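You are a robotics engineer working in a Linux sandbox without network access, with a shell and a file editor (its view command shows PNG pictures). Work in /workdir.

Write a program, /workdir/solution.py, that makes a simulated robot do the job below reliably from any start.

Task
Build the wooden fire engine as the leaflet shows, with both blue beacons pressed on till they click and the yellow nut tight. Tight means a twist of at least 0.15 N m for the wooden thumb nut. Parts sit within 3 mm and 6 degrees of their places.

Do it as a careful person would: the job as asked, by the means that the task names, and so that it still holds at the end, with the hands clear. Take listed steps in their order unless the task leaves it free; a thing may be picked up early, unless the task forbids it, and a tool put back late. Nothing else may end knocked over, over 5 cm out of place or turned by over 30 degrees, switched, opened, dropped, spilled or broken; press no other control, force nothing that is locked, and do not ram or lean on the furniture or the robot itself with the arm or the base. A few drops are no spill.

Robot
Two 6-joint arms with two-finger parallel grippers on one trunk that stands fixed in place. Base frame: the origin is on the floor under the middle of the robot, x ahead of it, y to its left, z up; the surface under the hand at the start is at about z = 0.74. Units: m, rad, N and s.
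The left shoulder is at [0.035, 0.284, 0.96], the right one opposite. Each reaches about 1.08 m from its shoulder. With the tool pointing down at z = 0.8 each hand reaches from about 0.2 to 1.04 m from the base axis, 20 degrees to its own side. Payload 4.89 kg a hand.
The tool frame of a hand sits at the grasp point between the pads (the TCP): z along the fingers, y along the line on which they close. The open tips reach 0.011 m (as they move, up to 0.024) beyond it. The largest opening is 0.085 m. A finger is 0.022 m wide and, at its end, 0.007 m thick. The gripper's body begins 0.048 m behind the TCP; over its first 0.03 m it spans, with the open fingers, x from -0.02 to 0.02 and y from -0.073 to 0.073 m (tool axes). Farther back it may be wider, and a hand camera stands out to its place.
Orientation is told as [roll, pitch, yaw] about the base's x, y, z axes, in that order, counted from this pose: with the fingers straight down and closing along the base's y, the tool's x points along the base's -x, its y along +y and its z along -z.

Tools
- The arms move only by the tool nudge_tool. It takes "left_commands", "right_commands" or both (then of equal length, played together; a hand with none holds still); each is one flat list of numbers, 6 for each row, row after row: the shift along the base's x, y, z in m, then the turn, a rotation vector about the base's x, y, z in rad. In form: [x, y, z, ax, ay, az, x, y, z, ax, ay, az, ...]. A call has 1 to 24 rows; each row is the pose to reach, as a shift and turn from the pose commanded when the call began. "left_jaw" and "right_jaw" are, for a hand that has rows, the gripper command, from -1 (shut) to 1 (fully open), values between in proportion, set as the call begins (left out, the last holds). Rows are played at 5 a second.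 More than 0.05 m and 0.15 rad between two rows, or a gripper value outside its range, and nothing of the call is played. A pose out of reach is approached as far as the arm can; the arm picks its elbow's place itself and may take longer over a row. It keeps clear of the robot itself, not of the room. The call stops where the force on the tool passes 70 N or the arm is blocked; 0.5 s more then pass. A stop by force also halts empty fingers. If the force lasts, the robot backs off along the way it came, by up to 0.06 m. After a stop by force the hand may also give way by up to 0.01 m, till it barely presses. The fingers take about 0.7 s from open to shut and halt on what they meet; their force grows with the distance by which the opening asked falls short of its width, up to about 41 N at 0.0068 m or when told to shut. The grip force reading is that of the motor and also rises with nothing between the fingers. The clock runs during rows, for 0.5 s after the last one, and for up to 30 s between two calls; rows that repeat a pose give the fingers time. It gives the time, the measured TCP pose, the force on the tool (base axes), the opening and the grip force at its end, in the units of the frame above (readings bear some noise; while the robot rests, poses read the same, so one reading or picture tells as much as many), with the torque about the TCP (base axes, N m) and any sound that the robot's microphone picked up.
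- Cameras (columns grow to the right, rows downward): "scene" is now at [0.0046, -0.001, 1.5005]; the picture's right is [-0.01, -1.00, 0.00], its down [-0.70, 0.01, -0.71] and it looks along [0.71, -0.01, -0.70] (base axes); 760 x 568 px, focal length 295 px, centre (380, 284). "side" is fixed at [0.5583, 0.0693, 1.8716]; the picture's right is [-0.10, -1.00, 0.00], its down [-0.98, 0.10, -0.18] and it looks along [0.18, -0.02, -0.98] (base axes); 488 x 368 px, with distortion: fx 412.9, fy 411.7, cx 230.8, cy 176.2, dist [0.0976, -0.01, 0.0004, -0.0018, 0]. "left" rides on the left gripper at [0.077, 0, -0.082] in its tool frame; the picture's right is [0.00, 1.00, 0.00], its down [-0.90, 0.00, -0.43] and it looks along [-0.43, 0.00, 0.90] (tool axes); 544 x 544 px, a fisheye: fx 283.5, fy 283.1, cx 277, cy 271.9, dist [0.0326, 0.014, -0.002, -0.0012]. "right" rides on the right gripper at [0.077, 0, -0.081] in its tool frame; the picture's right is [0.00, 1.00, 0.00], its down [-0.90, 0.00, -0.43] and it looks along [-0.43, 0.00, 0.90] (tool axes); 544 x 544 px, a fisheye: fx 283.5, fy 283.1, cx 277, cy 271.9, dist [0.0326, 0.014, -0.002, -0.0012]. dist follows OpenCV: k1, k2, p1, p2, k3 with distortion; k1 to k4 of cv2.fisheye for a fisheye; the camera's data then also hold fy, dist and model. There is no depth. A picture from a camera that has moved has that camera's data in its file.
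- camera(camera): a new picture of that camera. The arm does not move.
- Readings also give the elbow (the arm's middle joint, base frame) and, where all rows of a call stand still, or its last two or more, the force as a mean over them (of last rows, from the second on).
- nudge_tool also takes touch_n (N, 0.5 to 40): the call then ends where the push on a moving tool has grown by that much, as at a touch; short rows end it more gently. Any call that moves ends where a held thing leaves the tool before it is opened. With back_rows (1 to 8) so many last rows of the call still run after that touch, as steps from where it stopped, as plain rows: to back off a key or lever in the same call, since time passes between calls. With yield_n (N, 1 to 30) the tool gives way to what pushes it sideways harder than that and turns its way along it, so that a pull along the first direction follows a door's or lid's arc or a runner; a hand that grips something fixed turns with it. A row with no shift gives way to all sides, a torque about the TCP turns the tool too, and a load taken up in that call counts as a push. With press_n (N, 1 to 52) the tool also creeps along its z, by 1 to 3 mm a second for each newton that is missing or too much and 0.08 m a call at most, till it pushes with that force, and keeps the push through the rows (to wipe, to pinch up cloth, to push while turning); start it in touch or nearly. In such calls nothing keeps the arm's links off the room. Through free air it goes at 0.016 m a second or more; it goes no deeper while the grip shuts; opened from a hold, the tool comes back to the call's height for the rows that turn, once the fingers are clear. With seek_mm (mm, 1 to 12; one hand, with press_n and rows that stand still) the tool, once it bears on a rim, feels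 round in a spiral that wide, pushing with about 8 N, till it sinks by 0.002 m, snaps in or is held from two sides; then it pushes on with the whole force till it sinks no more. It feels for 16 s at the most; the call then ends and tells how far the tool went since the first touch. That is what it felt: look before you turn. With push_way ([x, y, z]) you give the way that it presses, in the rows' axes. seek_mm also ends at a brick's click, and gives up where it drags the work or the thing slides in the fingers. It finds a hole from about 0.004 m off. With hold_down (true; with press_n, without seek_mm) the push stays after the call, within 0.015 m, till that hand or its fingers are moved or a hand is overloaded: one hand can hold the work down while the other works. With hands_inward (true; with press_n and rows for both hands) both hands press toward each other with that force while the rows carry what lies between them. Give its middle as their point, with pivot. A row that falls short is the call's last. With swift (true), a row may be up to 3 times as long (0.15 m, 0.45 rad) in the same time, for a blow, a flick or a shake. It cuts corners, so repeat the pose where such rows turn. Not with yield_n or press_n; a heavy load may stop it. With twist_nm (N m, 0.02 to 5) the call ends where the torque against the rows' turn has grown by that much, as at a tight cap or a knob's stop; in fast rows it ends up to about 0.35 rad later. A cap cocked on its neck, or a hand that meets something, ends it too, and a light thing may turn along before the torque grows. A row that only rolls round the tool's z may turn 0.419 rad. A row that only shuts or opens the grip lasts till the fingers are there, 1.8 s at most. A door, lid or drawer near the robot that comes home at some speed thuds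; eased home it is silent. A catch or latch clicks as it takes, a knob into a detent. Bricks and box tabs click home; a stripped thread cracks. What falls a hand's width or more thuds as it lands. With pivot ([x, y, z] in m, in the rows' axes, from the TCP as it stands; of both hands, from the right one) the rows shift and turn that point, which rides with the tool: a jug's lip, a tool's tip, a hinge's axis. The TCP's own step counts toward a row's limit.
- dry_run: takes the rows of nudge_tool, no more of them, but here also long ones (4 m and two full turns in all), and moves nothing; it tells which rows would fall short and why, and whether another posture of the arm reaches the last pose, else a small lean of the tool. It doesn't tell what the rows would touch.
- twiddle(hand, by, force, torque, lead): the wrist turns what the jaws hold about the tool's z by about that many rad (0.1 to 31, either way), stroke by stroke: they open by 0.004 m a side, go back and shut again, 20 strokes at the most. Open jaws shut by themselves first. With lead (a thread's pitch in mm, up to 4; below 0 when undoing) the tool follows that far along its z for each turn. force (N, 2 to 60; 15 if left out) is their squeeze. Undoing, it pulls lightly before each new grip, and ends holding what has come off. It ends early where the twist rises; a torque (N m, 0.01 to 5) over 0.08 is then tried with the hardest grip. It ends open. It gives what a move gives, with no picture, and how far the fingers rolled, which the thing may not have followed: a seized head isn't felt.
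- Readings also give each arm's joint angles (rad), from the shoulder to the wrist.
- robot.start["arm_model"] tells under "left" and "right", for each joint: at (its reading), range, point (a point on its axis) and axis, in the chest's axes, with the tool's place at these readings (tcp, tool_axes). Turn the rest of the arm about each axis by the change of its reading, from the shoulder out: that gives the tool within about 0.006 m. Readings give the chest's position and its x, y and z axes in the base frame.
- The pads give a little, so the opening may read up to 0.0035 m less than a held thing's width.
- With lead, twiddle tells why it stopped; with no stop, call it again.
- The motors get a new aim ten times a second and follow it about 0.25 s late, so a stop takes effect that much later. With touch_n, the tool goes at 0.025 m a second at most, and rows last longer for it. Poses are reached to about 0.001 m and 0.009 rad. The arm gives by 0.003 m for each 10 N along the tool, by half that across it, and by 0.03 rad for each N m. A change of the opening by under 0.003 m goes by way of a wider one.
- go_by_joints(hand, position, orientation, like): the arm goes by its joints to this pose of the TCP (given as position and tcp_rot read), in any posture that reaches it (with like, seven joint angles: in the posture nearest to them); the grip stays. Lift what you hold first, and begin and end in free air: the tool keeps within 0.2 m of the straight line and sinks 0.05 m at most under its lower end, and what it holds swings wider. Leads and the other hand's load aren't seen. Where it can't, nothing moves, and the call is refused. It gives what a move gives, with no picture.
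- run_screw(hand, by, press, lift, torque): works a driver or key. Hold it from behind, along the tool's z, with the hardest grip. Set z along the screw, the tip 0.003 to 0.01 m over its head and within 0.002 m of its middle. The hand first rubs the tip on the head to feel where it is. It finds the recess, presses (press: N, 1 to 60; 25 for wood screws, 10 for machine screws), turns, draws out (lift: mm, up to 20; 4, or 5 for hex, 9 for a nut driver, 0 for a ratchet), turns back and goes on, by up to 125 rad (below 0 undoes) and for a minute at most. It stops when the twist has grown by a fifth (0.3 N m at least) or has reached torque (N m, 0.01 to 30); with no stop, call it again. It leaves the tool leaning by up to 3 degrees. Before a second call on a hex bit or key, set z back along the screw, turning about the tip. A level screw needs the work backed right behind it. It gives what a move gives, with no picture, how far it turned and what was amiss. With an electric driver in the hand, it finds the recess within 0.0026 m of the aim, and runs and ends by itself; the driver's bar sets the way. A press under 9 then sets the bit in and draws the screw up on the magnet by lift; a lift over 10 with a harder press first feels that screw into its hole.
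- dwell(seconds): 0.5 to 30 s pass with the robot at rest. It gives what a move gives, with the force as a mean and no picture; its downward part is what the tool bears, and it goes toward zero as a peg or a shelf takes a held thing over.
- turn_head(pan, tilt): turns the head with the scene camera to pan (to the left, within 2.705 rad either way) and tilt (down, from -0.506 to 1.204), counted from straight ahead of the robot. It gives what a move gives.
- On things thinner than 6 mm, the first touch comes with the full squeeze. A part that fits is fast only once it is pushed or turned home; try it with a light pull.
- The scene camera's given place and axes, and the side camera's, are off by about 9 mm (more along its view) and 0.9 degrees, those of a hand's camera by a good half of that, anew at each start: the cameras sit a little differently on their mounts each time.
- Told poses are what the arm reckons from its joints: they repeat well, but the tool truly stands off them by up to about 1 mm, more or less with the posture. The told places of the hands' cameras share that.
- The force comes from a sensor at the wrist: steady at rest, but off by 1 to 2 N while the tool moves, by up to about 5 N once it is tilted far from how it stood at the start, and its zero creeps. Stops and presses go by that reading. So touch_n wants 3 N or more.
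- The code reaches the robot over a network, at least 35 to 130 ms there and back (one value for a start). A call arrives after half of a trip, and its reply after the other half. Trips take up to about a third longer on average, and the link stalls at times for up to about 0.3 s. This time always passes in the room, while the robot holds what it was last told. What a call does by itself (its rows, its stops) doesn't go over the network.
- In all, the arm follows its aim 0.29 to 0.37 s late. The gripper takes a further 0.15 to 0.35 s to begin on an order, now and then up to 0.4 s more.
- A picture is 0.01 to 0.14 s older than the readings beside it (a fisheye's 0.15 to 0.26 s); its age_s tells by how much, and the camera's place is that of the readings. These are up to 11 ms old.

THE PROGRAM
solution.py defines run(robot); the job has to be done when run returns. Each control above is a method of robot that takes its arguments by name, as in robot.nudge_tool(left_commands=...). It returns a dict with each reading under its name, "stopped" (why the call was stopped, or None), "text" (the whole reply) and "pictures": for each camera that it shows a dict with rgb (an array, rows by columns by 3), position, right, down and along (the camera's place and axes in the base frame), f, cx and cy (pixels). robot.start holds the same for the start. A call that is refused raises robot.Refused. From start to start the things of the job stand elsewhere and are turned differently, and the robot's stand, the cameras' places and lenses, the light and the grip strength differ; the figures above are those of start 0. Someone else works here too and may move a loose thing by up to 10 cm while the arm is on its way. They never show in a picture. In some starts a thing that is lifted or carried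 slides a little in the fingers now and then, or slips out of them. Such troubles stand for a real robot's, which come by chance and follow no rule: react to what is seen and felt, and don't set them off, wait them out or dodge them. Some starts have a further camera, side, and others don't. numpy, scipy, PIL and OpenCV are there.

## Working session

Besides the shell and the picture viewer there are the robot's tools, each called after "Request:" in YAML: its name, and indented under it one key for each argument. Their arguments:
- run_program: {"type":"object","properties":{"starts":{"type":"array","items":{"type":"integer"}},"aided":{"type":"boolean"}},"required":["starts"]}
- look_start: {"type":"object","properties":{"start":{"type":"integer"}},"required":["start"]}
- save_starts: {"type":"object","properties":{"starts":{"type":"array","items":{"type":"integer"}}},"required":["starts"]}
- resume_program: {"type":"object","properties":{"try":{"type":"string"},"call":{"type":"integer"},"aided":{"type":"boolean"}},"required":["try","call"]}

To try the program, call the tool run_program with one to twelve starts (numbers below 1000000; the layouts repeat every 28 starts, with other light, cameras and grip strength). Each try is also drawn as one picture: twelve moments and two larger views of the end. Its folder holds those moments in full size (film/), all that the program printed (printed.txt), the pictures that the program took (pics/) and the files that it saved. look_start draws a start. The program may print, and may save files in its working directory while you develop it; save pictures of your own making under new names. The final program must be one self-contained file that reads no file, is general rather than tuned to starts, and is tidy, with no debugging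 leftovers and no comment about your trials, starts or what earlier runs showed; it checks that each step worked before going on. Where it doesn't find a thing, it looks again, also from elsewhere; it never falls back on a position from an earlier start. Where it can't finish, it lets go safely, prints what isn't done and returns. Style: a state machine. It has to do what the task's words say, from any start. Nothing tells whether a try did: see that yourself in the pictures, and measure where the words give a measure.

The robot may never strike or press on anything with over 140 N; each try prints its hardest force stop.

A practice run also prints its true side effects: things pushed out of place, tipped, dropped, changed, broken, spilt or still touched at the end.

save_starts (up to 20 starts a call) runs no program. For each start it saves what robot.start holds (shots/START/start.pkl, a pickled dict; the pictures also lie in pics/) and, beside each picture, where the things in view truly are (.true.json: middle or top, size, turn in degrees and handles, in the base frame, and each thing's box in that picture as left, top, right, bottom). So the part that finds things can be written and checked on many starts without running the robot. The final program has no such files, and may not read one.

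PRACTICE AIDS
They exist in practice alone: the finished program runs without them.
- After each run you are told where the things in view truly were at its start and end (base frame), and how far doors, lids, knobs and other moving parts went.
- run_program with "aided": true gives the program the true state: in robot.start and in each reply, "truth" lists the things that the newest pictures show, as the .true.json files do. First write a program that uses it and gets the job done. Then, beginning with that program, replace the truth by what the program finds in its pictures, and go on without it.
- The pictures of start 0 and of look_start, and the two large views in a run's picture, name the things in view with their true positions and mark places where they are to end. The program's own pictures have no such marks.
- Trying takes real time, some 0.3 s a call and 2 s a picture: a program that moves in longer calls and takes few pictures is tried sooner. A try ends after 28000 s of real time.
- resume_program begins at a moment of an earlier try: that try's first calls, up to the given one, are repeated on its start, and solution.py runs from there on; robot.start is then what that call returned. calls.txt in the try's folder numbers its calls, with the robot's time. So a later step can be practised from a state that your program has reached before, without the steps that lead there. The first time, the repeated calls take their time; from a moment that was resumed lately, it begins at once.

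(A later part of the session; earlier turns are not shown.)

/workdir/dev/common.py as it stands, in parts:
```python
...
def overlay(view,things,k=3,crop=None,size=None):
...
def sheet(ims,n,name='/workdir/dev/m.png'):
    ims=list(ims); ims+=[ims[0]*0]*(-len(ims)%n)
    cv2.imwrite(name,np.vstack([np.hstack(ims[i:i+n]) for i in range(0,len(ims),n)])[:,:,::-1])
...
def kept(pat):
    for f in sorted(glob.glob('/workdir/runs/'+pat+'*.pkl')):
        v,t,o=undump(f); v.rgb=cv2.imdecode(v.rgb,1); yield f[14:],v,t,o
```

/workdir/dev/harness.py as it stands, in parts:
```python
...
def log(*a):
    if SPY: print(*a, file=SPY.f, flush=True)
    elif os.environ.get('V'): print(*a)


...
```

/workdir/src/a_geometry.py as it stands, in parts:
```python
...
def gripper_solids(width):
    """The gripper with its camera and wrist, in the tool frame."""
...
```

```bash
cd /workdir && cat > lg <<'E'
#!/bin/bash
# lg RUN STEP : compact log of one step
awk -v s=$2 '/^== /{on=($4==s)} on' /workdir/runs/$1*/log.txt | sed -E 's/ T \[[^]]*\]//; s/stopped in row ([0-9]+) \((left|right) hand\): the force on the tool changed.{0,20}/TOUCH\1/; s/ cpu [0-9]+//; s/ +/ /g; s/\[ /[/g; s/,//g'
E
chmod +x lg; ./lg 014_start26 2 | grep -v '^#' | head -62 | paste -sd'|' | fold -w 4000; echo; ./lg 014_start26 8 | grep -v '^#' | paste -sd'|'; echo; ./lg 014_start3 1 | sed -n '/JOB/,$p' | head -22 | cut -c1-220; echo;  ./lg 014_start3 2 | grep -v '^#' | head -50 | paste -sd'|'
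```

```text
== CHOOSE step 2|JOB firefighter left seat cost 0.8 lean/cant [10. -0.] tool [0. 1.21 53.91] open 0.038 slide [0. 0. 0.] goal [0.86 0.15 0.78]|== APPROACH step 2| track cab wall [0.89 0.84] [0.15 -0.46 -0.02 0.12 0.01 3.45]| track ladder rest [0.75 0.7 ] [-0.33 -0.73 -0.45 0.01 0.01 -1.85]| track firefighter [0.66 0.61] [-0.08 -0.67 -0.6 -0.09 0.02 -0. ]|== GRASP step 2|== CARRY step 2|== ALIGN step 2| in hand [0.53 0.59] [-0.71 -0.07 -0.14 -0. 1.5 -0. ] [-6.75 -0.06 -11.66 -0.05 -305.01 -0.01]| track engine after 1 steps [0.86 0.81] [0.35 -0.25 0.25 -0.42 0.03 1.31]| guides [-0.08 -0.13 0.02] z -0.0 [58] 0.76| in hand [0.55 0.67] [-0.04 0.08 -0.02 0.03 1.2 0. ] [3.94 0.13 -1.45 0.46 45.77 0.07]| guides [-0.08 -0.13 0.02] z -0.0 [58 0] 0.76| entry error [0.65 -0.02 0.1 -2. 3.06 -1.26]| entry error [-0.35 -0.02 0.5 -2. 3.06 -1.26]|== LOWER step 2| h 27.7 [0.01 -0.33 0.02]| h 27.5 [-0.24 -0.37 2.06]|== CARRY step 2|== ALIGN step 2| in hand [0.52 0.63] [0.01 -0.04 0. 0.02 0.08 0. ] [-8.44 -0.23 8.96 -0.26 -215.16 -0.06]| track engine after 1 steps [0.85 0.8 ] [-0.18 -0.05 0.21 0.18 0.2 -0.91]| guides [-0.05 -0.06 0.02] z 0.2 [58] 0.74| in hand [0.56 0.64] [-0.03 -0. -0.01 0.01 0.1 0. ] [8.78 0.02 -9.07 1.2 218.78 0.27]| guides [-0.02 -0.11 0.03] z 0.2 [58 21] 0.80| entry error [0.21 0.29 0.05 5.1 2.74 -1.43]|== LOWER step 2| h 28.4 [-0.02 -0.2 0.33]| h 27.2 [0.05 -0.18 0.37]| h 26.2 [0.07 0.06 0.29]| h 25.3 [-0.07 -0.1 0.31]| h 24.2 [-0.03 -0.1 0.33]| h 23.1 [0.24 0.02 0.36]| h 16.0 [0.44 -0.09 2.56]|== CARRY step 2|== ALIGN step 2| in hand [0.5 0.43] [0.57 -0.07 0.2 -0.01 -0.29 -0. ] [-6.43 0.19 -11.01 0.33 -44.65 0.12]| track engine after 1 steps [0.88 0.83] [-0.34 0.08 0.01 -0.11 0.03 0.08]| guides [-0.23 -0.26 0.02] z 0.2 [54] 0.71| in hand [0.57 0.61] [0.09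 0. 0.03 0.02 -0.23 0.01] [8.05 0.1 -8.87 1.11 223. 0.25]| guides [-0.2 -0.33 0.02] z 0.2 [54 15] 0.76| entry error [0. -0.22 -0.46 1.45 -1.16 2.81]|== LOWER step 2| h 28.5 [-0.16 -0.14 0.22]| h 27.5 [-0.02 -0.04 0.15]| h 26.3 [0.02 0.07 0.21]| h 25.5 [0.1 0.1 0.24]| h 24.4 [0.21 0.31 0.17]| h 23.4 [0.29 0.15 0.13]| h 15.2 [-0.03 -0.03 0.53]| h 5.7 [-0.23 -0.33 2.49]|== CARRY step 2|== ALIGN step 2| in hand [0.6 0.59] [0.61 0.03 0.22 0.03 -0.42 0.01] [6.75 0.28 -8.63 0.51 209.68 0.12]| track engine after 1 steps [0.48 0.85] [0.42 -0.22 -0.08 0.11 -0.38 -1.49]| guides [-0.21 -0.51 -0. ] z 0.2 [37] 0.70| in hand [0.65 0.59] [0.11 0.04 0.04 0.02 -0.34 0.01] [8.47 0.18 -9.02 0.95 244.52 0.2 ]| guides [-0.15 -0.65 -0. ] z 0.2 [37 17] 0.75| entry error [0.16 -0.05 0.02 -7. -2.77 -5.45]|== LOWER step 2| h 28.1 [0.15 0.07 -0.13]

== CHOOSE step 8|JOB locker right seat cost 0.2 lean/cant [15. 0.01] tool [-2.05 0. 36.16] open 0.07200000000000001 slide [0. 0. 0.] goal [0.86 -0. 0.78]|== APPROACH step 8| track locker [0.87 0.82] [0.37 0.45 -0.2 0.19 -0.04 -0.8 ]|== GRASP step 8|== CARRY step 8|== ALIGN step 8| in hand [0.86 0.86] [-0.15 0.32 -0.05 0.01 -0. 0.05] [-0.07 0.31 -0.21 0.13 -0.21 0.49]| track engine after 7 steps [0.85 0.8 ] [0.41 0.38 0.07 0.25 -0.19 -2.1 ]| guides [-0.23 0.16 0. -0.21 0.16 0. ] z 0.1 [55] 0.46| in hand [0.86 0.86] [0.01 0.03 -0.01 -0.01 -0.07 0.03] [0.13 0.02 -0.19 -0.09 0.29 0.18]| guides [-0.23 0.16 0. -0.21 0.16 0. ] z 0.1 [55 0] 0.46| entry error [-0.49 -0.15 -0.73 -3.92 -1.95 3.5 ]|== LOWER step 8| h 85.0 [-0.52 0.04 0.12]| h 83.6 [-0.82 -0.35 -0.11]| gave way [-1.01 -0.26 0.09]| gave way [-1.14 -0.17 -0.5 ]| h 83.0 [-0.91 0.16 -0.01]| gave way [-0.38 -0.18 0.27]| h 82.7 [-0.66 -0.07 2.57]|== CARRY step 8|== ALIGN step 8| in hand [0.86 0.86] [-0.01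 -0.01 -0.01 -0.01 -0.06 0.03] [0.07 -0.01 -0.16 -0.13 -0.07 0.27]| track engine after 7 steps [0.84 0.79] [-0.33 0.16 0. 0.08 0.07 1.43]| guides [0.13 0.17 0. 0.12 0.17 0. ] z 0.1 [55] 0.50| in hand [0.86 0.86] [0.02 -0. -0.01 -0.01 -0.03 0.02] [0.12 -0.01 -0.16 -0.09 0.5 0.12]| guides [0.13 0.17 0. 0.12 0.17 0. ] z 0.1 [55 0] 0.50| entry error [-0.6 0.11 -0.85 -3.81 -2.92 -3.67]| entry error [0.3 0.21 0.15 5.17 -0.97 5.86]|== LOWER step 8| h 84.4 [-0.1 -0.16 0.16]| h 84.1 [-0.45 -0.3 0.43]| h 82.9 [-0.35 0.18 0.56]| h 81.6 [-0.56 -0.23 1.08]| h 81.3 [0.46 0.1 2.15]|== CARRY step 8|== ALIGN step 8| in hand [0.86 0.87] [-0. -0. -0.01 -0.01 -0.09 0.03] [0.07 -0.01 -0.14 -0.13 -0.23 0.23]| track engine after 7 steps [0.85 0.8 ] [0.3 -0.05 -0.02 0.05 0.01 -1.34]| guides [-0.19 0.11 0. -0.18 0.11 0. ] z 0.1 [55] 0.40| in hand [0.85 0.85] [0.02 0.01 -0. -0. -0.01 0.01] [0.12 -0.01 -0.15 -0.02 0.56 -0.04]| guides [-0.19 0.11 0. -0.18 0.11 0. ] z 0.1 [55 0] 0.40| entry error [-0.26 0.58 0.31 -3.73 -1.93 1.72]| entry error [0.04 -0.62 0.51 -3.73 -1.93 1.72]| entry error [-0.46 0.48 -1.19 5.27 0.03 -6.76]|== LOWER step 8| h 84.7 [0.76 -0.08 0.12]| h 84.1 [0.51 -0.48 0.07]| h 83.0 [0.43 -0.21 0.01]| h 82.2 [-1.04 0.03 1.58]| gave way [-0.62 0.04 0.82]| h 80.8 [-0.4 0.21 1. ]| h 80.3 [0.61 0.32 0.26]| h 24.4 [0.46 0.08 -0.21]| h 23.0 [0.61 0.27 0.02]| h 21.8 [0.02 0.06 0.03]| h 21.5 [-0.05 0.15 -0.32]| h 20.3 [0.44 -0.2 0.06]| h 19.2 [0.55 -0.18 0.58]| h 2.4 [0.26 -0.01 0.08]| h 2.2 [-0.18 -0.38 2.56]|== RELEASE step 8|== CHECK step 8| seen [0.98 -0.13 -0.26 -2.71 -0.21 8.79] [0.85 0.99]|[('fire engine chassis' [0.864 0.04 0.808] -90.0 0 [0.756 0.861]) ('locker block' [0.865 -0.004 0.794] 90.0 0 [0.776 0.812])]| track engine after 8 steps [0.86 0.81] [0.1 -0.13 -0.32 -0.16 0.3 3.28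]

JOB cab block left seat cost 0.6 lean/cant [20. 0.] tool [-3.38 0. 35.55] open 0.07200000000000001 slide [0. 0. 0.] goal [0.87 -0.01 0.78]
== APPROACH step 1
#46 119.1 l rows20 {'left_jaw': 0.694} [0.7225 -0.0007 0.8266] [0.007 0.352 1.834] M [0.02 -0.11 0.55] w 0.0725 0.1 
#47 camera left
 track engine after 0 steps [0.85 0.8 ] [-0.05 0.37 -0.08 -0.63 -1. -2.58]
 track ladder [0.87 0.82] [0.26 0.38 0.28 0.09 0.61 0.14]
 track firefighter [0.6 0.56] [0.32 0.41 -0.1 -0.04 0.08 0.01]
 track cab block [0.91 0.85] [0.08 0.4 0.64 -0.06 -0.06 -0.23]
== GRASP step 1
#48 120.7 l rows3 [0.7223 -0.0008 0.8161] [-0.005 0.349 1.831] M [0.02 0.09 0.6] w 0.0725 0.1 
#49 124.6 l rows16 {'touch_n': 4} [0.722 -0.0007 0.7753] [0.004 0.346 1.824] M [0.33 -0.08 0.55] w 0.0725 0.0 
#50 126.9 l rows5 {'left_jaw': -1.0} [0.7219 -0.0008 0.7755] [0.003 0.344 1.824] M [0.12 0.03 0.82] w 0.0562 36.4 
#51 128.9 l rows3 [0.7218 -0.0006 0.7998] [-0.003 0.354 1.831] F [0.0 0.2 -0.3] w 0.0 29.7 stopped in row 3 (left hand): the held thing left the tool; the commanded p 
== RECOVER step 1
#52 130.8 l rows6 {'left_jaw': 0.694} [0.7216 -0.0006 0.83] [-0.003 0.356 1.831] M [-0.09 0.07 0.04] w 0.0725 0.1 
SETBACK the cab block slipped out of the fingers
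== SEARCH step 1
#53 135.6 l rows20 [0.4995 0.5006 1.08] [-0.002 0.0 0.005] M [-0.2 0.4 0.01] w 0.0725 0.1 
#54 140.1 r rows19 [0.7227 0.009 0.9298] [0.0 0.0 -1.567] M [0.83 1.03 0.73] w 0.085 0.0 
#55 camera right
#56 144.5 r rows18 [0.7118 -0.0014 0.9303] [0.004 -0.002 -0.005] M [0.93 0.68 0.72] w 0.085 0.1 
#57 camera right

== CHOOSE step 2|JOB firefighter left seat cost 0.9 lean/cant [10. 0.] tool [0. 1.21 53.91] open 0.038 slide [0. 0. 0.] goal [0.86 0. 0.78]|== APPROACH step 2| track engine after 1 steps [0.84 0.79] [0.53 -0.26 0.39 -0.16 -0.03 1.24]| track cab roof [0.88 0.83] [-0.95 -0.15 -0.02 -0.06 0.08 -3. ]| track ladder [0.85 0.8 ] [-1.31 0.3 0.18 0.11 0.25 -0.82]| track firefighter [0.48 0.43] [-0.91 0.25 0.01 -0.04 -0.02 -0. ]|== GRASP step 2|== CARRY step 2|== ALIGN step 2| in hand [0.58 0.58] [-0.65 0.44 -0.12 0.01 0.92 0. ] [-18.53 0.27 -6.53 0.38 -381.24 0.15]| track engine after 1 steps [0.85 0.8 ] [-0.65 0.17 -0.08 -0.35 0.19 -1.03]| guides [-0.11 0.1 0.02] z 0.3 [58] 0.74| in hand [0.55 0.67] [-0.13 0.2 -0.03 0.02 0.42 0. ] [3.78 -0.22 -2.8 0.12 24.48 0.02]| guides [-0.11 0.1 0.02] z 0.3 [58 0] 0.74| entry error [-0.37 -0.5 0.12 4.86 6.57 2.84]| entry error [-0.17 -0.5 0.22 3.76 -0.88 -6.14]|== LOWER step 2| h 29.0 [0.04 -0.15 2.23]|== CARRY step 2|SETBACK the firefighter can't get to its seat as it is held|== SET_DOWN step 2|== CHOOSE step 2|JOB firefighter left seat cost 0.8 lean/cant [10. 0.] tool [0. 1.21 53.91] open 0.038 slide [0. 0. 0.] goal [0.86 0. 0.78]|== APPROACH step 2| track engine after 1 steps [0.85 0.8 ] [0.47 0.58 -0.36 -0.09 -0.18 -1.95]| track ladder [0.84 0.79] [0.23 0.43 0.06 0.03 -0.05 -1.18]| track firefighter [0.59 0.53] [-0.09 3.25 0.02 -0.01 -0.01 0.01]|== GRASP step 2|== CARRY step 2|== ALIGN step 2| in hand [0.54 0.6 ]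 [-0.11 0.18 -0.03 -0.02 0.86 -0. ] [-17.42 0.27 -6.05 0.37 -366.87 0.14]| track engine after 1 steps [0.86 0.81] [-0.09 -0.37 0.26 0.05 0.1 1.87]| guides [-0.15 0.1 0.02] z 0.2 [58] 0.72| in hand [0.56 0.69] [-0.02 0.38 -0.01 -0. 0.72 -0. ] [3.8 0.04 -2.76 -0.1 27.41 -0.01]| guides [-0.15 0.1 0.02] z 0.2 [58 0] 0.72| entry error [0.16 -0. 0.39 0.49 3.08 0.17]|== LOWER step 2| h 28.0 [0.02 -0.07 0. ]| h 27.0 [0.49 -0.24 0.64]| h 26.1 [0. 0.18 -0.08]| h 25.2 [0.07 0.08 -0.02]| h 24.0 [-0.19 -0.16 -0.14]| h 23.3 [0.04 -0.17 -0.24]| h 3.5 [-0.14 -0.28 2.13]|== CARRY step 2|SETBACK the firefighter can't get to its seat as it is held|== SET_DOWN step 2|== CHOOSE step 2|JOB firefighter left seat cost 0.8 lean/cant [10. 0.] tool [0. 1.21 53.91] open 0.038 slide [0. 0. 0.] goal [0.86 0. 0.78]
```

```bash
cd /workdir; export OMP_NUM_THREADS=1 && cat > dev/ov.py <<'E'
from common import *
ims=[]; n=int(sys.argv[2])
for pat in sys.argv[3:]:
    for f,v,t,o in list(kept(pat))[:n]:
        v.fingers=gripper_solids(.2); im=overlay(v,[t]+o,5,(t.middle,float(sys.argv[1])),450); im=(255*(im/255)**.7).astype(np.uint8); cv2.putText(im,f,(5,20),0,0.5,(255,255,0),1); ims.append(im)
sheet(ims[:8],4)
E
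python dev/ov.py 0.03 2 '014_start26/views/*lookout_fire' '014_start26/views/*entry_fire' '014_start3/views/*lookout_fire' '014_start3/views/*entry_fire'
```

```text
/workdir/src/a_geometry.py:185: RuntimeWarning: invalid value encountered in sqrt
  return np.sqrt(0.05715 ** 2 - (width / 2 - 0.0054) ** 2) - 0.0325
```

View /workdir/dev/m.png

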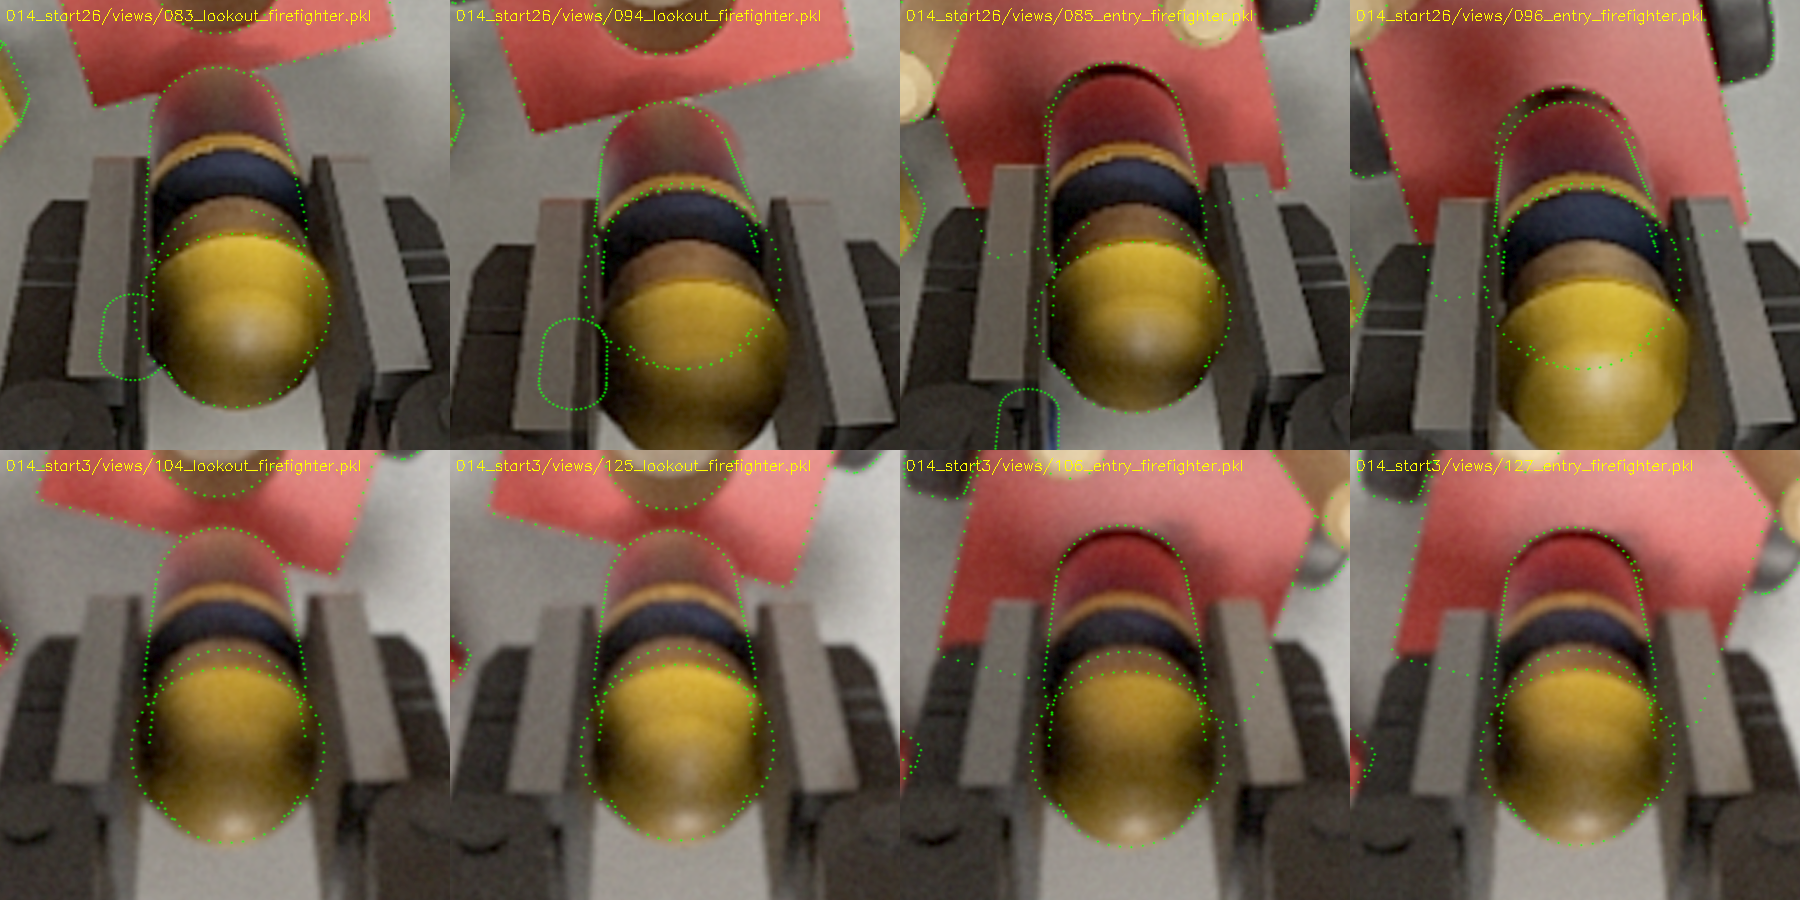

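```bash
cd /workdir; ls; wc -l src/*.py; cat mk
```

```text
dev
lg
mk
old
pics
runs
shots
solution.py
src
start0
  511 src/a_geometry.py
  250 src/b_vision.py
  226 src/c_search.py
  301 src/d_planner.py
  179 src/e_world.py
   46 src/f_rig.py
  351 src/g_builder.py
 1864 total
#!/bin/bash
# mk            : dev build;  mk RUN N [extra.py] : dev build resuming;  mk final : clean build
cd /workdir
if [ "$1" = final ]; then cat src/[a-g]_*.py | grep -v '# DEV' > solution.py
else cat src/[a-g]_*.py dev/harness.py > solution.py
  [ -n "$1" ] && echo "RESUME = ('$1', $2)" >> solution.py
  [ -n "$3" ] && cat $3 >> solution.py
fi
OMP_NUM_THREADS=1 python -c "exec(open('solution.py').read())"
```

```bash
cd /workdir; cat src/a_geometry.py
```

```text
"""Builds the wooden fire engine of the leaflet with two arms.

The hand cameras are calibrated on the spot, and 3-D models of the parts are fitted to the edges in their
pictures. A planner picks a hand and a grasp that reach both the part and its place without touching anything
else. A state machine (class Builder) takes the leaflet's steps in order and checks each by touch and by sight.
"""
import enum
import functools
import itertools
from collections import Counter, namedtuple

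import cv2
import numpy as np
from scipy.linalg import block_diag
from scipy.spatial import cKDTree
from scipy.spatial.transform import Rotation

MM = 0.001
TABLE = 0.74
WIDEST = 0.085  # the gripper's largest opening
UP = np.array([0.0, 0.0, 1.0])
HANDS = ("left", "right")
SIDE = {"left": 1, "right": -1}
OTHER = {"left": "right", "right": "left"}


# ---------------------------------------------------------------------------------------------------- poses

def rotation(vector):
    return Rotation.from_rotvec(vector).as_matrix()


def rotvec(matrix):
    return Rotation.from_matrix(matrix).as_rotvec()


def spin(yaw):
    c, s = np.cos(yaw), np.sin(yaw)
    return np.array([[c, -s, 0.0], [s, c, 0.0], [0.0, 0.0, 1.0]])


def unit(v):
    return v / (np.linalg.norm(v, axis=-1, keepdims=True) + 1e-12)


def wrap(angle, period=2 * np.pi):
    return (angle + period / 2) % period - period / 2


def ramp(value, low, high):
    return np.clip((value - low) / (high - low), 0, 1)


class Pose:
    """A rigid motion: the turn R, then the shift p."""

    def __init__(self, p=(0, 0, 0), R=None):
        self.p = np.array(p, float)
        self.R = np.eye(3) if R is None else R

    def __matmul__(self, other):
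        return Pose(self.R @ other.p + self.p, self.R @ other.R)

    def __call__(self, points):
        return points @ self.R.T + self.p

    def inverse(self):
        return Pose(-self.R.T @ self.p, self.R.T)

    def shifted(self, shift):
        return Pose(self.p + shift, self.R)

    def raised(self, height):
        return self.shifted(UP * height)

    def nudged(self, step):
        """Shifted by step[:3] and turned about its own origin by step[3:]."""
        return Pose(self.p + step[:3], rotation(step[3:]) @ self.R)

    def step_to(self, other):
        return np.r_[other.p - self.p, rotvec(other.R @ self.R.T)]

    @property
    def yaw(self):
        return np.arctan2(self.R[1, 0], self.R[0, 0])

    @property
    def tilt(self):
        return np.arccos(np.clip(self.R[2, 2], -1, 1))


# --------------------------------------------------------------------------------------------------- solids

class Solids:
    """A set of boxes and cylinders (round about their own z), for sight lines and clearances."""

    def __init__(self, centre=(), axes=(), half=(), is_round=()):
        self.centre = np.reshape(centre, (-1, 3))
        self.axes = np.reshape(axes, (-1, 3, 3))
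        self.half = np.reshape(half, (-1, 3))
        self.is_round = np.array(is_round, bool)

    @staticmethod
    def box(low, high, axes=None, is_round=False):
        """One solid from its corners in mm, which count along the given axes."""
        low, high = np.minimum(low, high) * MM, np.maximum(low, high) * MM
        axes = np.eye(3) if axes is None else axes
        return Solids(axes @ (low + high) / 2, axes, (high - low) / 2, [is_round])

    @staticmethod
    def join(groups):
        groups = [Solids(), *groups]
        return Solids(*(np.concatenate([getattr(g, key) for g in groups])
                        for key in ("centre", "axes", "half", "is_round")))

    def at(self, pose):
        return Solids(pose(self.centre), pose.R @ self.axes, self.half, self.is_round)

    def grown(self, margin):
        return Solids(self.centre, self.axes, self.half + margin, self.is_round)

    def some(self, keep):
        return Solids(self.centre[keep], self.axes[keep], self.half[keep], self.is_round[keep])

    def local(self, points):
        """The points in the axes of each solid, as (solid, axis, point)."""
        axes = self.axes.transpose(0, 2, 1)
        return axes @ points.T - axes @ self.centre[:, :, None]

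    def distances(self, points):
        """Signed distances, as (solid, point)."""
        q = np.abs(self.local(points))
        q[self.is_round, 0] = np.hypot(q[self.is_round, 0], q[self.is_round, 1])
        q[self.is_round, 1] = 0
        q -= self.half[:, :, None]
        return np.sqrt((np.maximum(q, 0) ** 2).sum(1)) + np.minimum(q.max(1), 0)

    def bounds(self):
        """The lowest and the highest corner of a box along the frame's axes that holds them all."""
        spans = np.abs(self.axes * self.half[:, None])
        spans = np.where(self.is_round[:, None], np.hypot(spans[..., 0], spans[..., 1]) + spans[..., 2], spans.sum(2))
        return (self.centre - spans).min(0), (self.centre + spans).max(0)

    def gap(self, points, enough):
        """The least distance to any of the points, or enough if it is more."""
        low, high = self.bounds()
        points = points[((points > low - enough) & (points < high + enough)).all(1)]
        return self.distances(points).min(initial=enough)

    def surface(self, spacing):
        """Points all over the solids' faces and edges."""
        points = []
        for centre, axes, half, is_round in zip(self.centre, self.axes, self.half, self.is_round):
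            q = np.stack(np.meshgrid(*(np.linspace(-1, 1, int(2 * h / spacing) + 2) for h in half)), -1).reshape(-1, 3)
            q = q[np.abs(q).max(1) > 0.999]
            if is_round:
                q[:, :2] = unit(q[:, :2]) * np.abs(q[:, :2]).max(1, keepdims=True)
            points.append(centre + q * half @ axes.T)
        return np.vstack(points)

    def hide(self, points, eye):
        """Which of the points can't be seen from the eye."""
        if not len(points):
            return np.zeros(0, bool)
        middle = points.mean(0)
        line = eye - middle
        along = np.clip((self.centre - middle) @ line / (line @ line), 0, 1)
        aside = np.linalg.norm(self.centre - middle - along[:, None] * line, axis=1)
        near = self.some(aside < np.linalg.norm(self.half, axis=1) + np.linalg.norm(points - middle, axis=1).max())
        origin = near.local(points)
        way = near.local(eye[None]) - origin + 1e-12
        half = near.half[:, :, None]
        one, two = (-half - origin) / way, (half - origin) / way
        enter, leave = np.minimum(one, two).max(1), np.maximum(one, two).min(1)
        r = near.is_round
        o, w = origin[r, :2], way[r, :2]
        a, b, c = (w * w).sum(1), (o * w).sum(1), (o * o).sum(1) - half[r, 0] ** 2
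        root = np.sqrt(np.maximum(b * b - a * c, 0))
        enter[r], leave[r] = np.maximum(enter[r], (-b - root) / a), np.minimum(leave[r], (-b + root) / a)
        return (np.maximum(enter, 0) < np.minimum(leave, 1)).any(0)


def tip_reach(width):
    """How far the finger tips stand beyond the TCP at an opening; they swing on links."""
    return np.sqrt(0.05715 ** 2 - (width / 2 - 0.0054) ** 2) - 0.0325


@functools.lru_cache(maxsize=256)
def gripper_solids(width):
    """The gripper with its camera and wrist, in the tool frame."""
    h, tip = width / 2 / MM, tip_reach(width) / MM
    solids = [Solids.box((-20, -42, -105), (20, 42, -54)),
              Solids.box((-39, -39, -200), (39, 39, -102), is_round=True),
              Solids.box((-57, -17, -130), (-30, 17, -85)),
              Solids.box((35, -8, -132), (70, 8, -104)),
              Solids.box((63, -15, -122), (102, 15, -85))]
    for s in (1, -1):
        solids += [Solids.box((-11, s * h, tip - 38), (11, s * (h + 7.5), tip)),
                   Solids.box((-7.5, s * (h + 7), tip - 42), (7.5, s * (h + 14), tip - 6)),
                   Solids.box((-19.5, s * (h + 1), tip - 56), (19.5, s * (h + 15), tip - 38)),
                   Solids.box((-19.5, s * (h / 2 + 3), -90), (19.5, s * (h + 12), tip - 54)),
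                   Solids.box((-14, s * (h + 10), tip - 62), (14, s * (h + 33), tip - 44)),
                   Solids.box((-14, s * (h + 10), -100), (14, s * (63 + h / 4), tip - 62))]
    return Solids.join(solids)


# ---------------------------------------------------------------------------------------- models of the parts

SHARP, SMOOTH, HOLLOW = 0, 1, 2
COLOURS = ("red", "wood", "yellow", "blue", "white", "grey", "black")


class Shape:
    """A part's solids, edges and coloured skin. It is drawn in mm, from the middle of its underside.

    turns: in how many ways it looks the same about its z (0: in any).
    """

    def __init__(self, name, size, turns):
        self.name, self.size, self.turns = name, np.array(size) * MM, turns
        self.solids = Solids()
        self.edges = np.zeros((0, 14))  # point, tangent, the two faces' normals, kind, feature
        self.limbs = np.zeros((0, 9))   # point on the axis, axis, radius, slope, feature
        self.skin = np.zeros((0, 7))    # point, normal, colour
        self.spacing = 3.0 if max(size) > 100 else 2.5 if max(size) > 62 else 1.8
        self.features = itertools.count()

    def _stations(self, length, spacing):
        count = max(1, int(round(length / spacing)))
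        return ((np.arange(count) + 0.5) / count)[:, None]

    def add(self, table, points, *columns):
        rows = np.hstack([points * MM] + [np.broadcast_to(c, (len(points), np.shape(c)[-1])) for c in columns])
        setattr(self, table, np.vstack([getattr(self, table), rows]))

    def line(self, a, b, one, two):
        points = a + (b - a) * self._stations(np.linalg.norm(b - a), self.spacing)
        self.add("edges", points, unit(b - a), one, two, [SHARP, next(self.features)])

    def prism(self, corners, z0, z1, colour):
        corners = np.c_[corners, np.zeros(len(corners))]
        paint = [COLOURS.index(colour)]
        low, span = corners.min(0), np.ptp(corners, axis=0)
        face = np.array([low + span * (u, v, 0) for u in self._stations(span[0], 2 * self.spacing)[:, 0]
                         for v in self._stations(span[1], 2 * self.spacing)[:, 0]])
        for a, b, c in zip(corners, np.roll(corners, -1, 0), np.roll(corners, -2, 0)):
            out = unit(np.cross(b - a, UP))
            self.line(a + UP * z1, b + UP * z1, out, UP)
            self.line(a + UP * z0, b + UP * z0, out, -UP)
            self.line(b + UP * z0, b + UP * z1, out, unit(np.cross(c - b, UP)))
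            face = face[(face - a) @ out < -1]
            for z in z0 + (z1 - z0) * self._stations(z1 - z0, 8):
                self.add("skin", a + UP * z + (b - a) * self._stations(np.linalg.norm(b - a), 8), out, paint)
        self.add("skin", face + UP * z1, UP, paint)
        self.add("skin", face + UP * z0, -UP, paint)
        return self

    def block(self, low, high, colour):
        self.solids = Solids.join([self.solids, Solids.box(low, high)])
        corners = [(low[0], low[1]), (high[0], low[1]), (high[0], high[1]), (low[0], high[1])]
        return self.prism(corners, low[2], high[2], colour)

    def slab(self, colour):
        x, y, z = self.size / MM
        return self.block((-x / 2, -y / 2, 0), (x / 2, y / 2, z), colour)

    def _ring(self, radius, spacing, axes):
        angle = 2 * np.pi * self._stations(max(2 * np.pi * radius, 12 * spacing), spacing)
        return np.cos(angle) * axes[:, 0] + np.sin(angle) * axes[:, 1]

    def _rims(self, profile, origin, axes):
        """The circles at the corners of a profile of (radius, height) that has the wood on its left."""
        axis = axes[:, 2]
        for before, (r, z), after in zip(profile, profile[1:], profile[2:]):
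            a, b = unit(np.subtract((r, z), before)), unit(np.subtract(after, (r, z)))
            kind = HOLLOW if a[0] * b[1] < a[1] * b[0] else SMOOTH if a @ b > 0.3 else SHARP
            if kind == HOLLOW and a @ b > 0.3:
                continue
            out = self._ring(r, 0.7 * self.spacing, axes)
            self.add("edges", origin + r * out + z * axis, np.cross(axis, out),
                     a[1] * out - a[0] * axis, b[1] * out - b[0] * axis, [kind, next(self.features)])

    def turned(self, profile, colours, origin=(0, 0, 0), axes=np.eye(3)):
        """A turned piece, from its profile of (radius, height), bottom to top, with one colour a stretch."""
        origin, axis = np.array(origin, float), axes[:, 2]
        self._rims(profile, origin, axes)
        for (r0, z0), (r1, z1), colour in zip(profile, profile[1:], itertools.cycle(colours.split())):
            length = np.hypot(r1 - r0, z1 - z0)
            if z1 > z0:
                t = self._stations(length, self.spacing)
                self.add("limbs", origin + (z0 + t * (z1 - z0)) * axis, axis, (r0 + t * (r1 - r0)) * MM,
                         [(r1 - r0) / (z1 - z0), next(self.features)])
                r, foot = min(r0, r1), origin @ axes
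                self.solids = Solids.join([self.solids, Solids.box(foot + (-r, -r, z0), foot + (r, r, z1), axes, True)])
            for t in self._stations(length, 2 * self.spacing)[:, 0] if length > 2 and colour != "-" else ():
                r, z = r0 + t * (r1 - r0), z0 + t * (z1 - z0)
                out = self._ring(r, 2 * self.spacing, axes)
                self.add("skin", origin + r * out + z * axis, ((z1 - z0) * out - (r1 - r0) * axis) / length,
                         [COLOURS.index(colour)])
        return self

    def dowel(self, x, y, top, foot):
        self.turned([(5, foot), (4, foot), (4, top - 1.2), (2.8, top), (0, top)], "wood", (x, y, 0))
        self.edges[np.isclose(self.edges[:, 2], (top - 1.2) * MM), 12] = SHARP  # the chamfer catches the light
        return self

    def include(self, other, shift):
        """Takes in another shape at a shift in m."""
        self.solids = Solids.join([self.solids, other.solids.at(Pose(shift))])
        for table in ("edges", "limbs", "skin"):
            rows = getattr(other, table).copy()
            rows[:, :3] += shift
            if table != "skin":
                rows[:, -1] += 1000 * next(self.features)
            setattr(self, table, np.vstack([getattr(self, table), rows]))
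        return self

    def drilled(self, places, radius=4.5, top=None):
        """Holes right through; with top, a recess in the face at that height."""
        z = self.size[2] / MM if top is None else top
        profile = [(radius + 1, z), (radius, z), (radius, 0), (radius + 1, 0)]
        for x, y in places:
            self._rims(profile if top is None else profile[:3], np.array([x, y, 0.0]), np.eye(3))
            self.skin = self.skin[np.hypot(*(self.skin[:, :2] / MM - (x, y)).T) > radius + 1]
        return self

    def cloud(self):
        return self.solids.surface(0.007 if self.size.min() < 0.1 else 0.012)

    def outline(self, eye):
        """Points, tangents and feature numbers of the edges that show from the eye, all in the part's frame."""
        e = self.edges
        sight = unit(eye - e[:, :3])
        one, two = (sight * e[:, 6:9]).sum(1) > 0, (sight * e[:, 9:12]).sum(1) > 0
        e = e[np.select([e[:, 12] == SHARP, e[:, 12] == SMOOTH], [one | two, one ^ two], one & two)]
        points, tangents, features = [e[:, :3]], [e[:, 3:6]], [e[:, 13]]
        centre, axis, radius, slope = self.limbs[:, :3], self.limbs[:, 3:6], self.limbs[:, 6:7], self.limbs[:, 7:8]
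        height = ((eye - centre) * axis).sum(1, keepdims=True)
        across = eye - centre - height * axis
        cos = (radius + slope * height) / (np.linalg.norm(across, axis=1, keepdims=True) + 1e-9)
        shows = np.abs(cos[:, 0]) < 0.98
        for s in (1, -1) if shows.any() else ():
            out = cos * unit(across) + s * np.sqrt(np.maximum(1 - cos ** 2, 0)) * np.cross(axis, unit(across))
            points.append((centre + radius * out)[shows])
            tangents.append(unit(axis + slope * out)[shows])
            features.append(self.limbs[shows, 8])
        points, tangents, features = np.vstack(points), np.vstack(tangents), np.concatenate(features)
        seen = ~self.solids.grown(-0.2 * MM).hide(points, eye)
        return points[seen], tangents[seen], features[seen]


# Places on the chassis in mm: x to its rear, y across, and the height over the table.
BED = 36
CAB_DOWELS = (-92, 16, 121), (-92, -16, 121)
POST, TANK_PEG, LOCKER_PEG = (-46.6, 0, 108), (-10.5, 0, 58), (21.6, 0, 58)
SCREW, REEL_PEG = (57.6, 0, 119), (96, 0, 66)
DRIVER_SEAT, REAR_STAND = (-128, 0, 62), (131, 0, BED)


def chassis_shape():
    shape = Shape("chassis", (307, 94, 121), 1)
    shape.block((-150, -28, 16), (150, 28, BED), "wood").drilled([REAR_STAND[:2]], 11.55, BED)
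    shape.block((-157, -30, 18), (-150, 30, 32), "black")
    for tip in (*CAB_DOWELS, POST, TANK_PEG, LOCKER_PEG, SCREW, REEL_PEG):
        shape.dowel(*tip, BED)
    for x, s in itertools.product((-110, 87), (1, -1)):
        shape.turned([(12, -5.7), (20, -5.7), (21.5, -4), (21.5, 4), (20, 5.7), (12, 5.7)], "black", (x, s * 38, 22),
                     rotation([-s * np.pi / 2, 0, 0]))
    return shape


def ladder_shape():
    shape = Shape("ladder", (142, 38, 12), 2)
    for s in (1, -1):
        shape.block((-71, 16 * s - 3, 0), (71, 16 * s + 3, 12), "wood")
        shape.block((52 * s - 10, -13, 0), (52 * s + 10, 13, 12), "wood")
    for x in (-28, -14, 0, 14, 28):
        shape.turned([(2, -13), (2, 13)], "wood", (x, 0, 6), rotation([np.pi / 2, 0, 0]))
    x, y = np.abs(shape.edges[:, :2].T) / MM
    shape.edges = shape.edges[(np.abs(y - 13) > 0.1) | (np.abs(x - 52) > 10.1)]
    return shape.drilled([(-52, 0), (52, 0)])


def nut_shape():
    shape = Shape("nut", (28, 32.3, 16), 6)
    shape.solids = Solids.join(Solids.box((-14, -8.08, 0), (14, 8.08, 16), spin(k * np.pi / 3)) for k in range(3))
    corners = [spin((k + 0.5) * np.pi / 3)[:2, 0] * 16.17 for k in range(6)]
    return shape.prism(corners, 0, 16, "yellow").drilled([(0, 0)], 4)


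def leaflet_shape():
    """The card leans back on its stand. It is drawn from the middle of its lower edge."""
    shape = Shape("leaflet", (190, 420, 258), 1)
    axes = rotation([0, np.radians(30), 0])
    shape.solids = Solids.join([Solids.box((0, -210, 0), (4, 210, 300), axes), Solids.box((0, -210, 0), (192, 210, 4))])
    front, across, rise = -axes[:, 0], axes[:, 1], axes[:, 2]
    shape.line(-210 * across, 210 * across, front, -rise)
    for s in (1, -1):
        shape.line(210 * s * across, 210 * s * across + 180 * rise, front, s * across)
    shape.add("skin", np.outer(np.linspace(-200, 200, 20), across) + 4 * rise, front, [COLOURS.index("white")])
    return shape


LEAFLET = leaflet_shape()
CARTON = Shape("carton", (150, 200, 100), 2).slab("wood")
CHASSIS = chassis_shape()
CAB = Shape("cab block", (72, 56, 26), 1).slab("red").drilled([(20, 16), (20, -16)]).drilled([(-16, 0)], 11.6)
WALL = Shape("cab wall", (32, 56, 38), 2).slab("white").drilled([(0, 16), (0, -16)])
ROOF = Shape("cab roof", (68, 56, 11), 1).slab("red").drilled([(11, 16), (11, -16)])
TANK = Shape("water tank", (66, 56, 36), 2).slab("red").drilled([(18, 0), (-18, 0)])
LOCKER = Shape("locker", (66, 56, 36), 2).slab("grey").drilled([(18, 0), (-18, 0)])
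DECK = Shape("deck board", (134, 56, 10), 2).slab("wood").drilled([(52, 0), (-52, 0)])
REST = Shape("ladder rest", (22, 44, 14), 2).slab("white").drilled([(0, 0)])
RING = Shape("turntable ring", (38, 38, 14), 0).turned([(0, 0), (19, 0), (19, 14), (0, 14)], "black").drilled([(0, 0)])
LADDER = ladder_shape()
NUT = nut_shape()
REEL = Shape("hose reel", (34, 34, 26), 0).turned(
    [(0, 0), (17, 0), (17, 3), (15, 3), (15, 23), (17, 23), (17, 26), (0, 26)], "red red - - - red red").drilled([(0, 0)])
BEACON = Shape("beacon", (18, 18, 21), 0).turned([(0, 0), (8.6, 0), (8.6, 17), (4, 21), (0, 21)], "blue")
FIGURE = Shape("firefighter", (22, 22, 61), 0).turned(
    [(0, 0), (10.5, 0), (10.5, 33), (7, 38), (9, 42), (9, 51), (11, 51), (8.5, 55), (7.5, 58), (4, 61), (0, 61)],
    "black black black - wood - yellow yellow yellow yellow")


class Step:
    """A step of the leaflet: a part, its seat on the chassis, and the tips of its dowels or the rim of its recess."""

    def __init__(self, shape, seat, tips):
        self.shape, self.seat, self.tips = shape, Pose(np.array(seat) * MM), np.array(tips) * MM
        self.entries = self.tips[:, 2] - self.seat.p[2]  # the heights over the seat at which it meets them
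        self.guides = Shape("guides", (24, 24, 24), 1)
        for x, y, top in tips:
            if shape is FIGURE:
                self.guides.drilled([(x, y)], 11.6, top)
            else:
                self.guides.dowel(x, y, top, seat[2])


STEPS = (Step(CAB, (-112, 0, BED), CAB_DOWELS),
         Step(FIGURE, (-128, 0, BED), [DRIVER_SEAT]),
         Step(WALL, (-92, 0, 62), CAB_DOWELS),
         Step(ROOF, (-103, 0, 100), CAB_DOWELS),
         Step(BEACON, (-92, 16, 111), CAB_DOWELS[:1]),
         Step(BEACON, (-92, -16, 111), CAB_DOWELS[1:]),
         Step(TANK, (-28.6, 0, BED), [POST, TANK_PEG]),
         Step(LOCKER, (39.6, 0, BED), [SCREW, LOCKER_PEG]),
         Step(DECK, (5.5, 0, 72), [SCREW, POST]),
         Step(REST, (-46.6, 0, 82), [POST]),
         Step(RING, (57.6, 0, 82), [SCREW]),
         Step(LADDER, (5.5, 0, 96), [SCREW, POST]),
         Step(NUT, (57.6, 0, 108), [SCREW]),
         Step(REEL, (96, 0, BED), [REEL_PEG]),
         Step(FIGURE, (131, 0, 28), [REAR_STAND]))


@functools.lru_cache(maxsize=None)
def engine_shape(count):
    """The chassis with the parts of so many steps on it."""
    shape = Shape(f"engine after {count} steps", CHASSIS.size / MM, 1).include(CHASSIS, 0 * UP)
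    for step in STEPS[:count]:
        shape.include(step.shape, step.seat.p)
    return shape


class Thing:
    """A part and where it is believed to be."""

    def __init__(self, shape, pose):
        self.shape, self.pose = shape, pose

    @property
    def solids(self):
        return self.shape.solids.at(self.pose)

    @property
    def middle(self):
        return self.pose(UP * self.shape.size[2] / 2)

    @property
    def height(self):
        return np.abs(self.pose.R[2]) @ self.shape.size


UPRIGHT = Pose()


@functools.lru_cache(maxsize=None)
def rests(shape):
    """The poses in which a shape can lie on a level plane: upright, or fallen on a side."""
    quarter = np.pi / 2
    falls = [(0, quarter, 0), (quarter, 0, 0), (0, -quarter, 0)][:{1: 3, 2: 2}.get(shape.turns, 1)]
    fallen = [Pose(R=rotation(fall)) for fall in falls]
    return [UPRIGHT] + [pose.raised(-shape.solids.at(pose).bounds()[0][2]) for pose in fallen
                        if np.abs(pose.R[2]) @ shape.size < 4 * shape.size[2]]


def rest_of(thing):
    return max(rests(thing.shape), key=lambda rest: rest.R[2] @ thing.pose.R[2])


def settled(thing):
    """The thing's pose put level and down on the table."""
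    rest = rest_of(thing)
    return Pose([*thing.pose.p[:2], TABLE], spin((thing.pose @ rest.inverse()).yaw)) @ rest


def solids_of(things):
    return Solids.join(thing.solids for thing in things)
```

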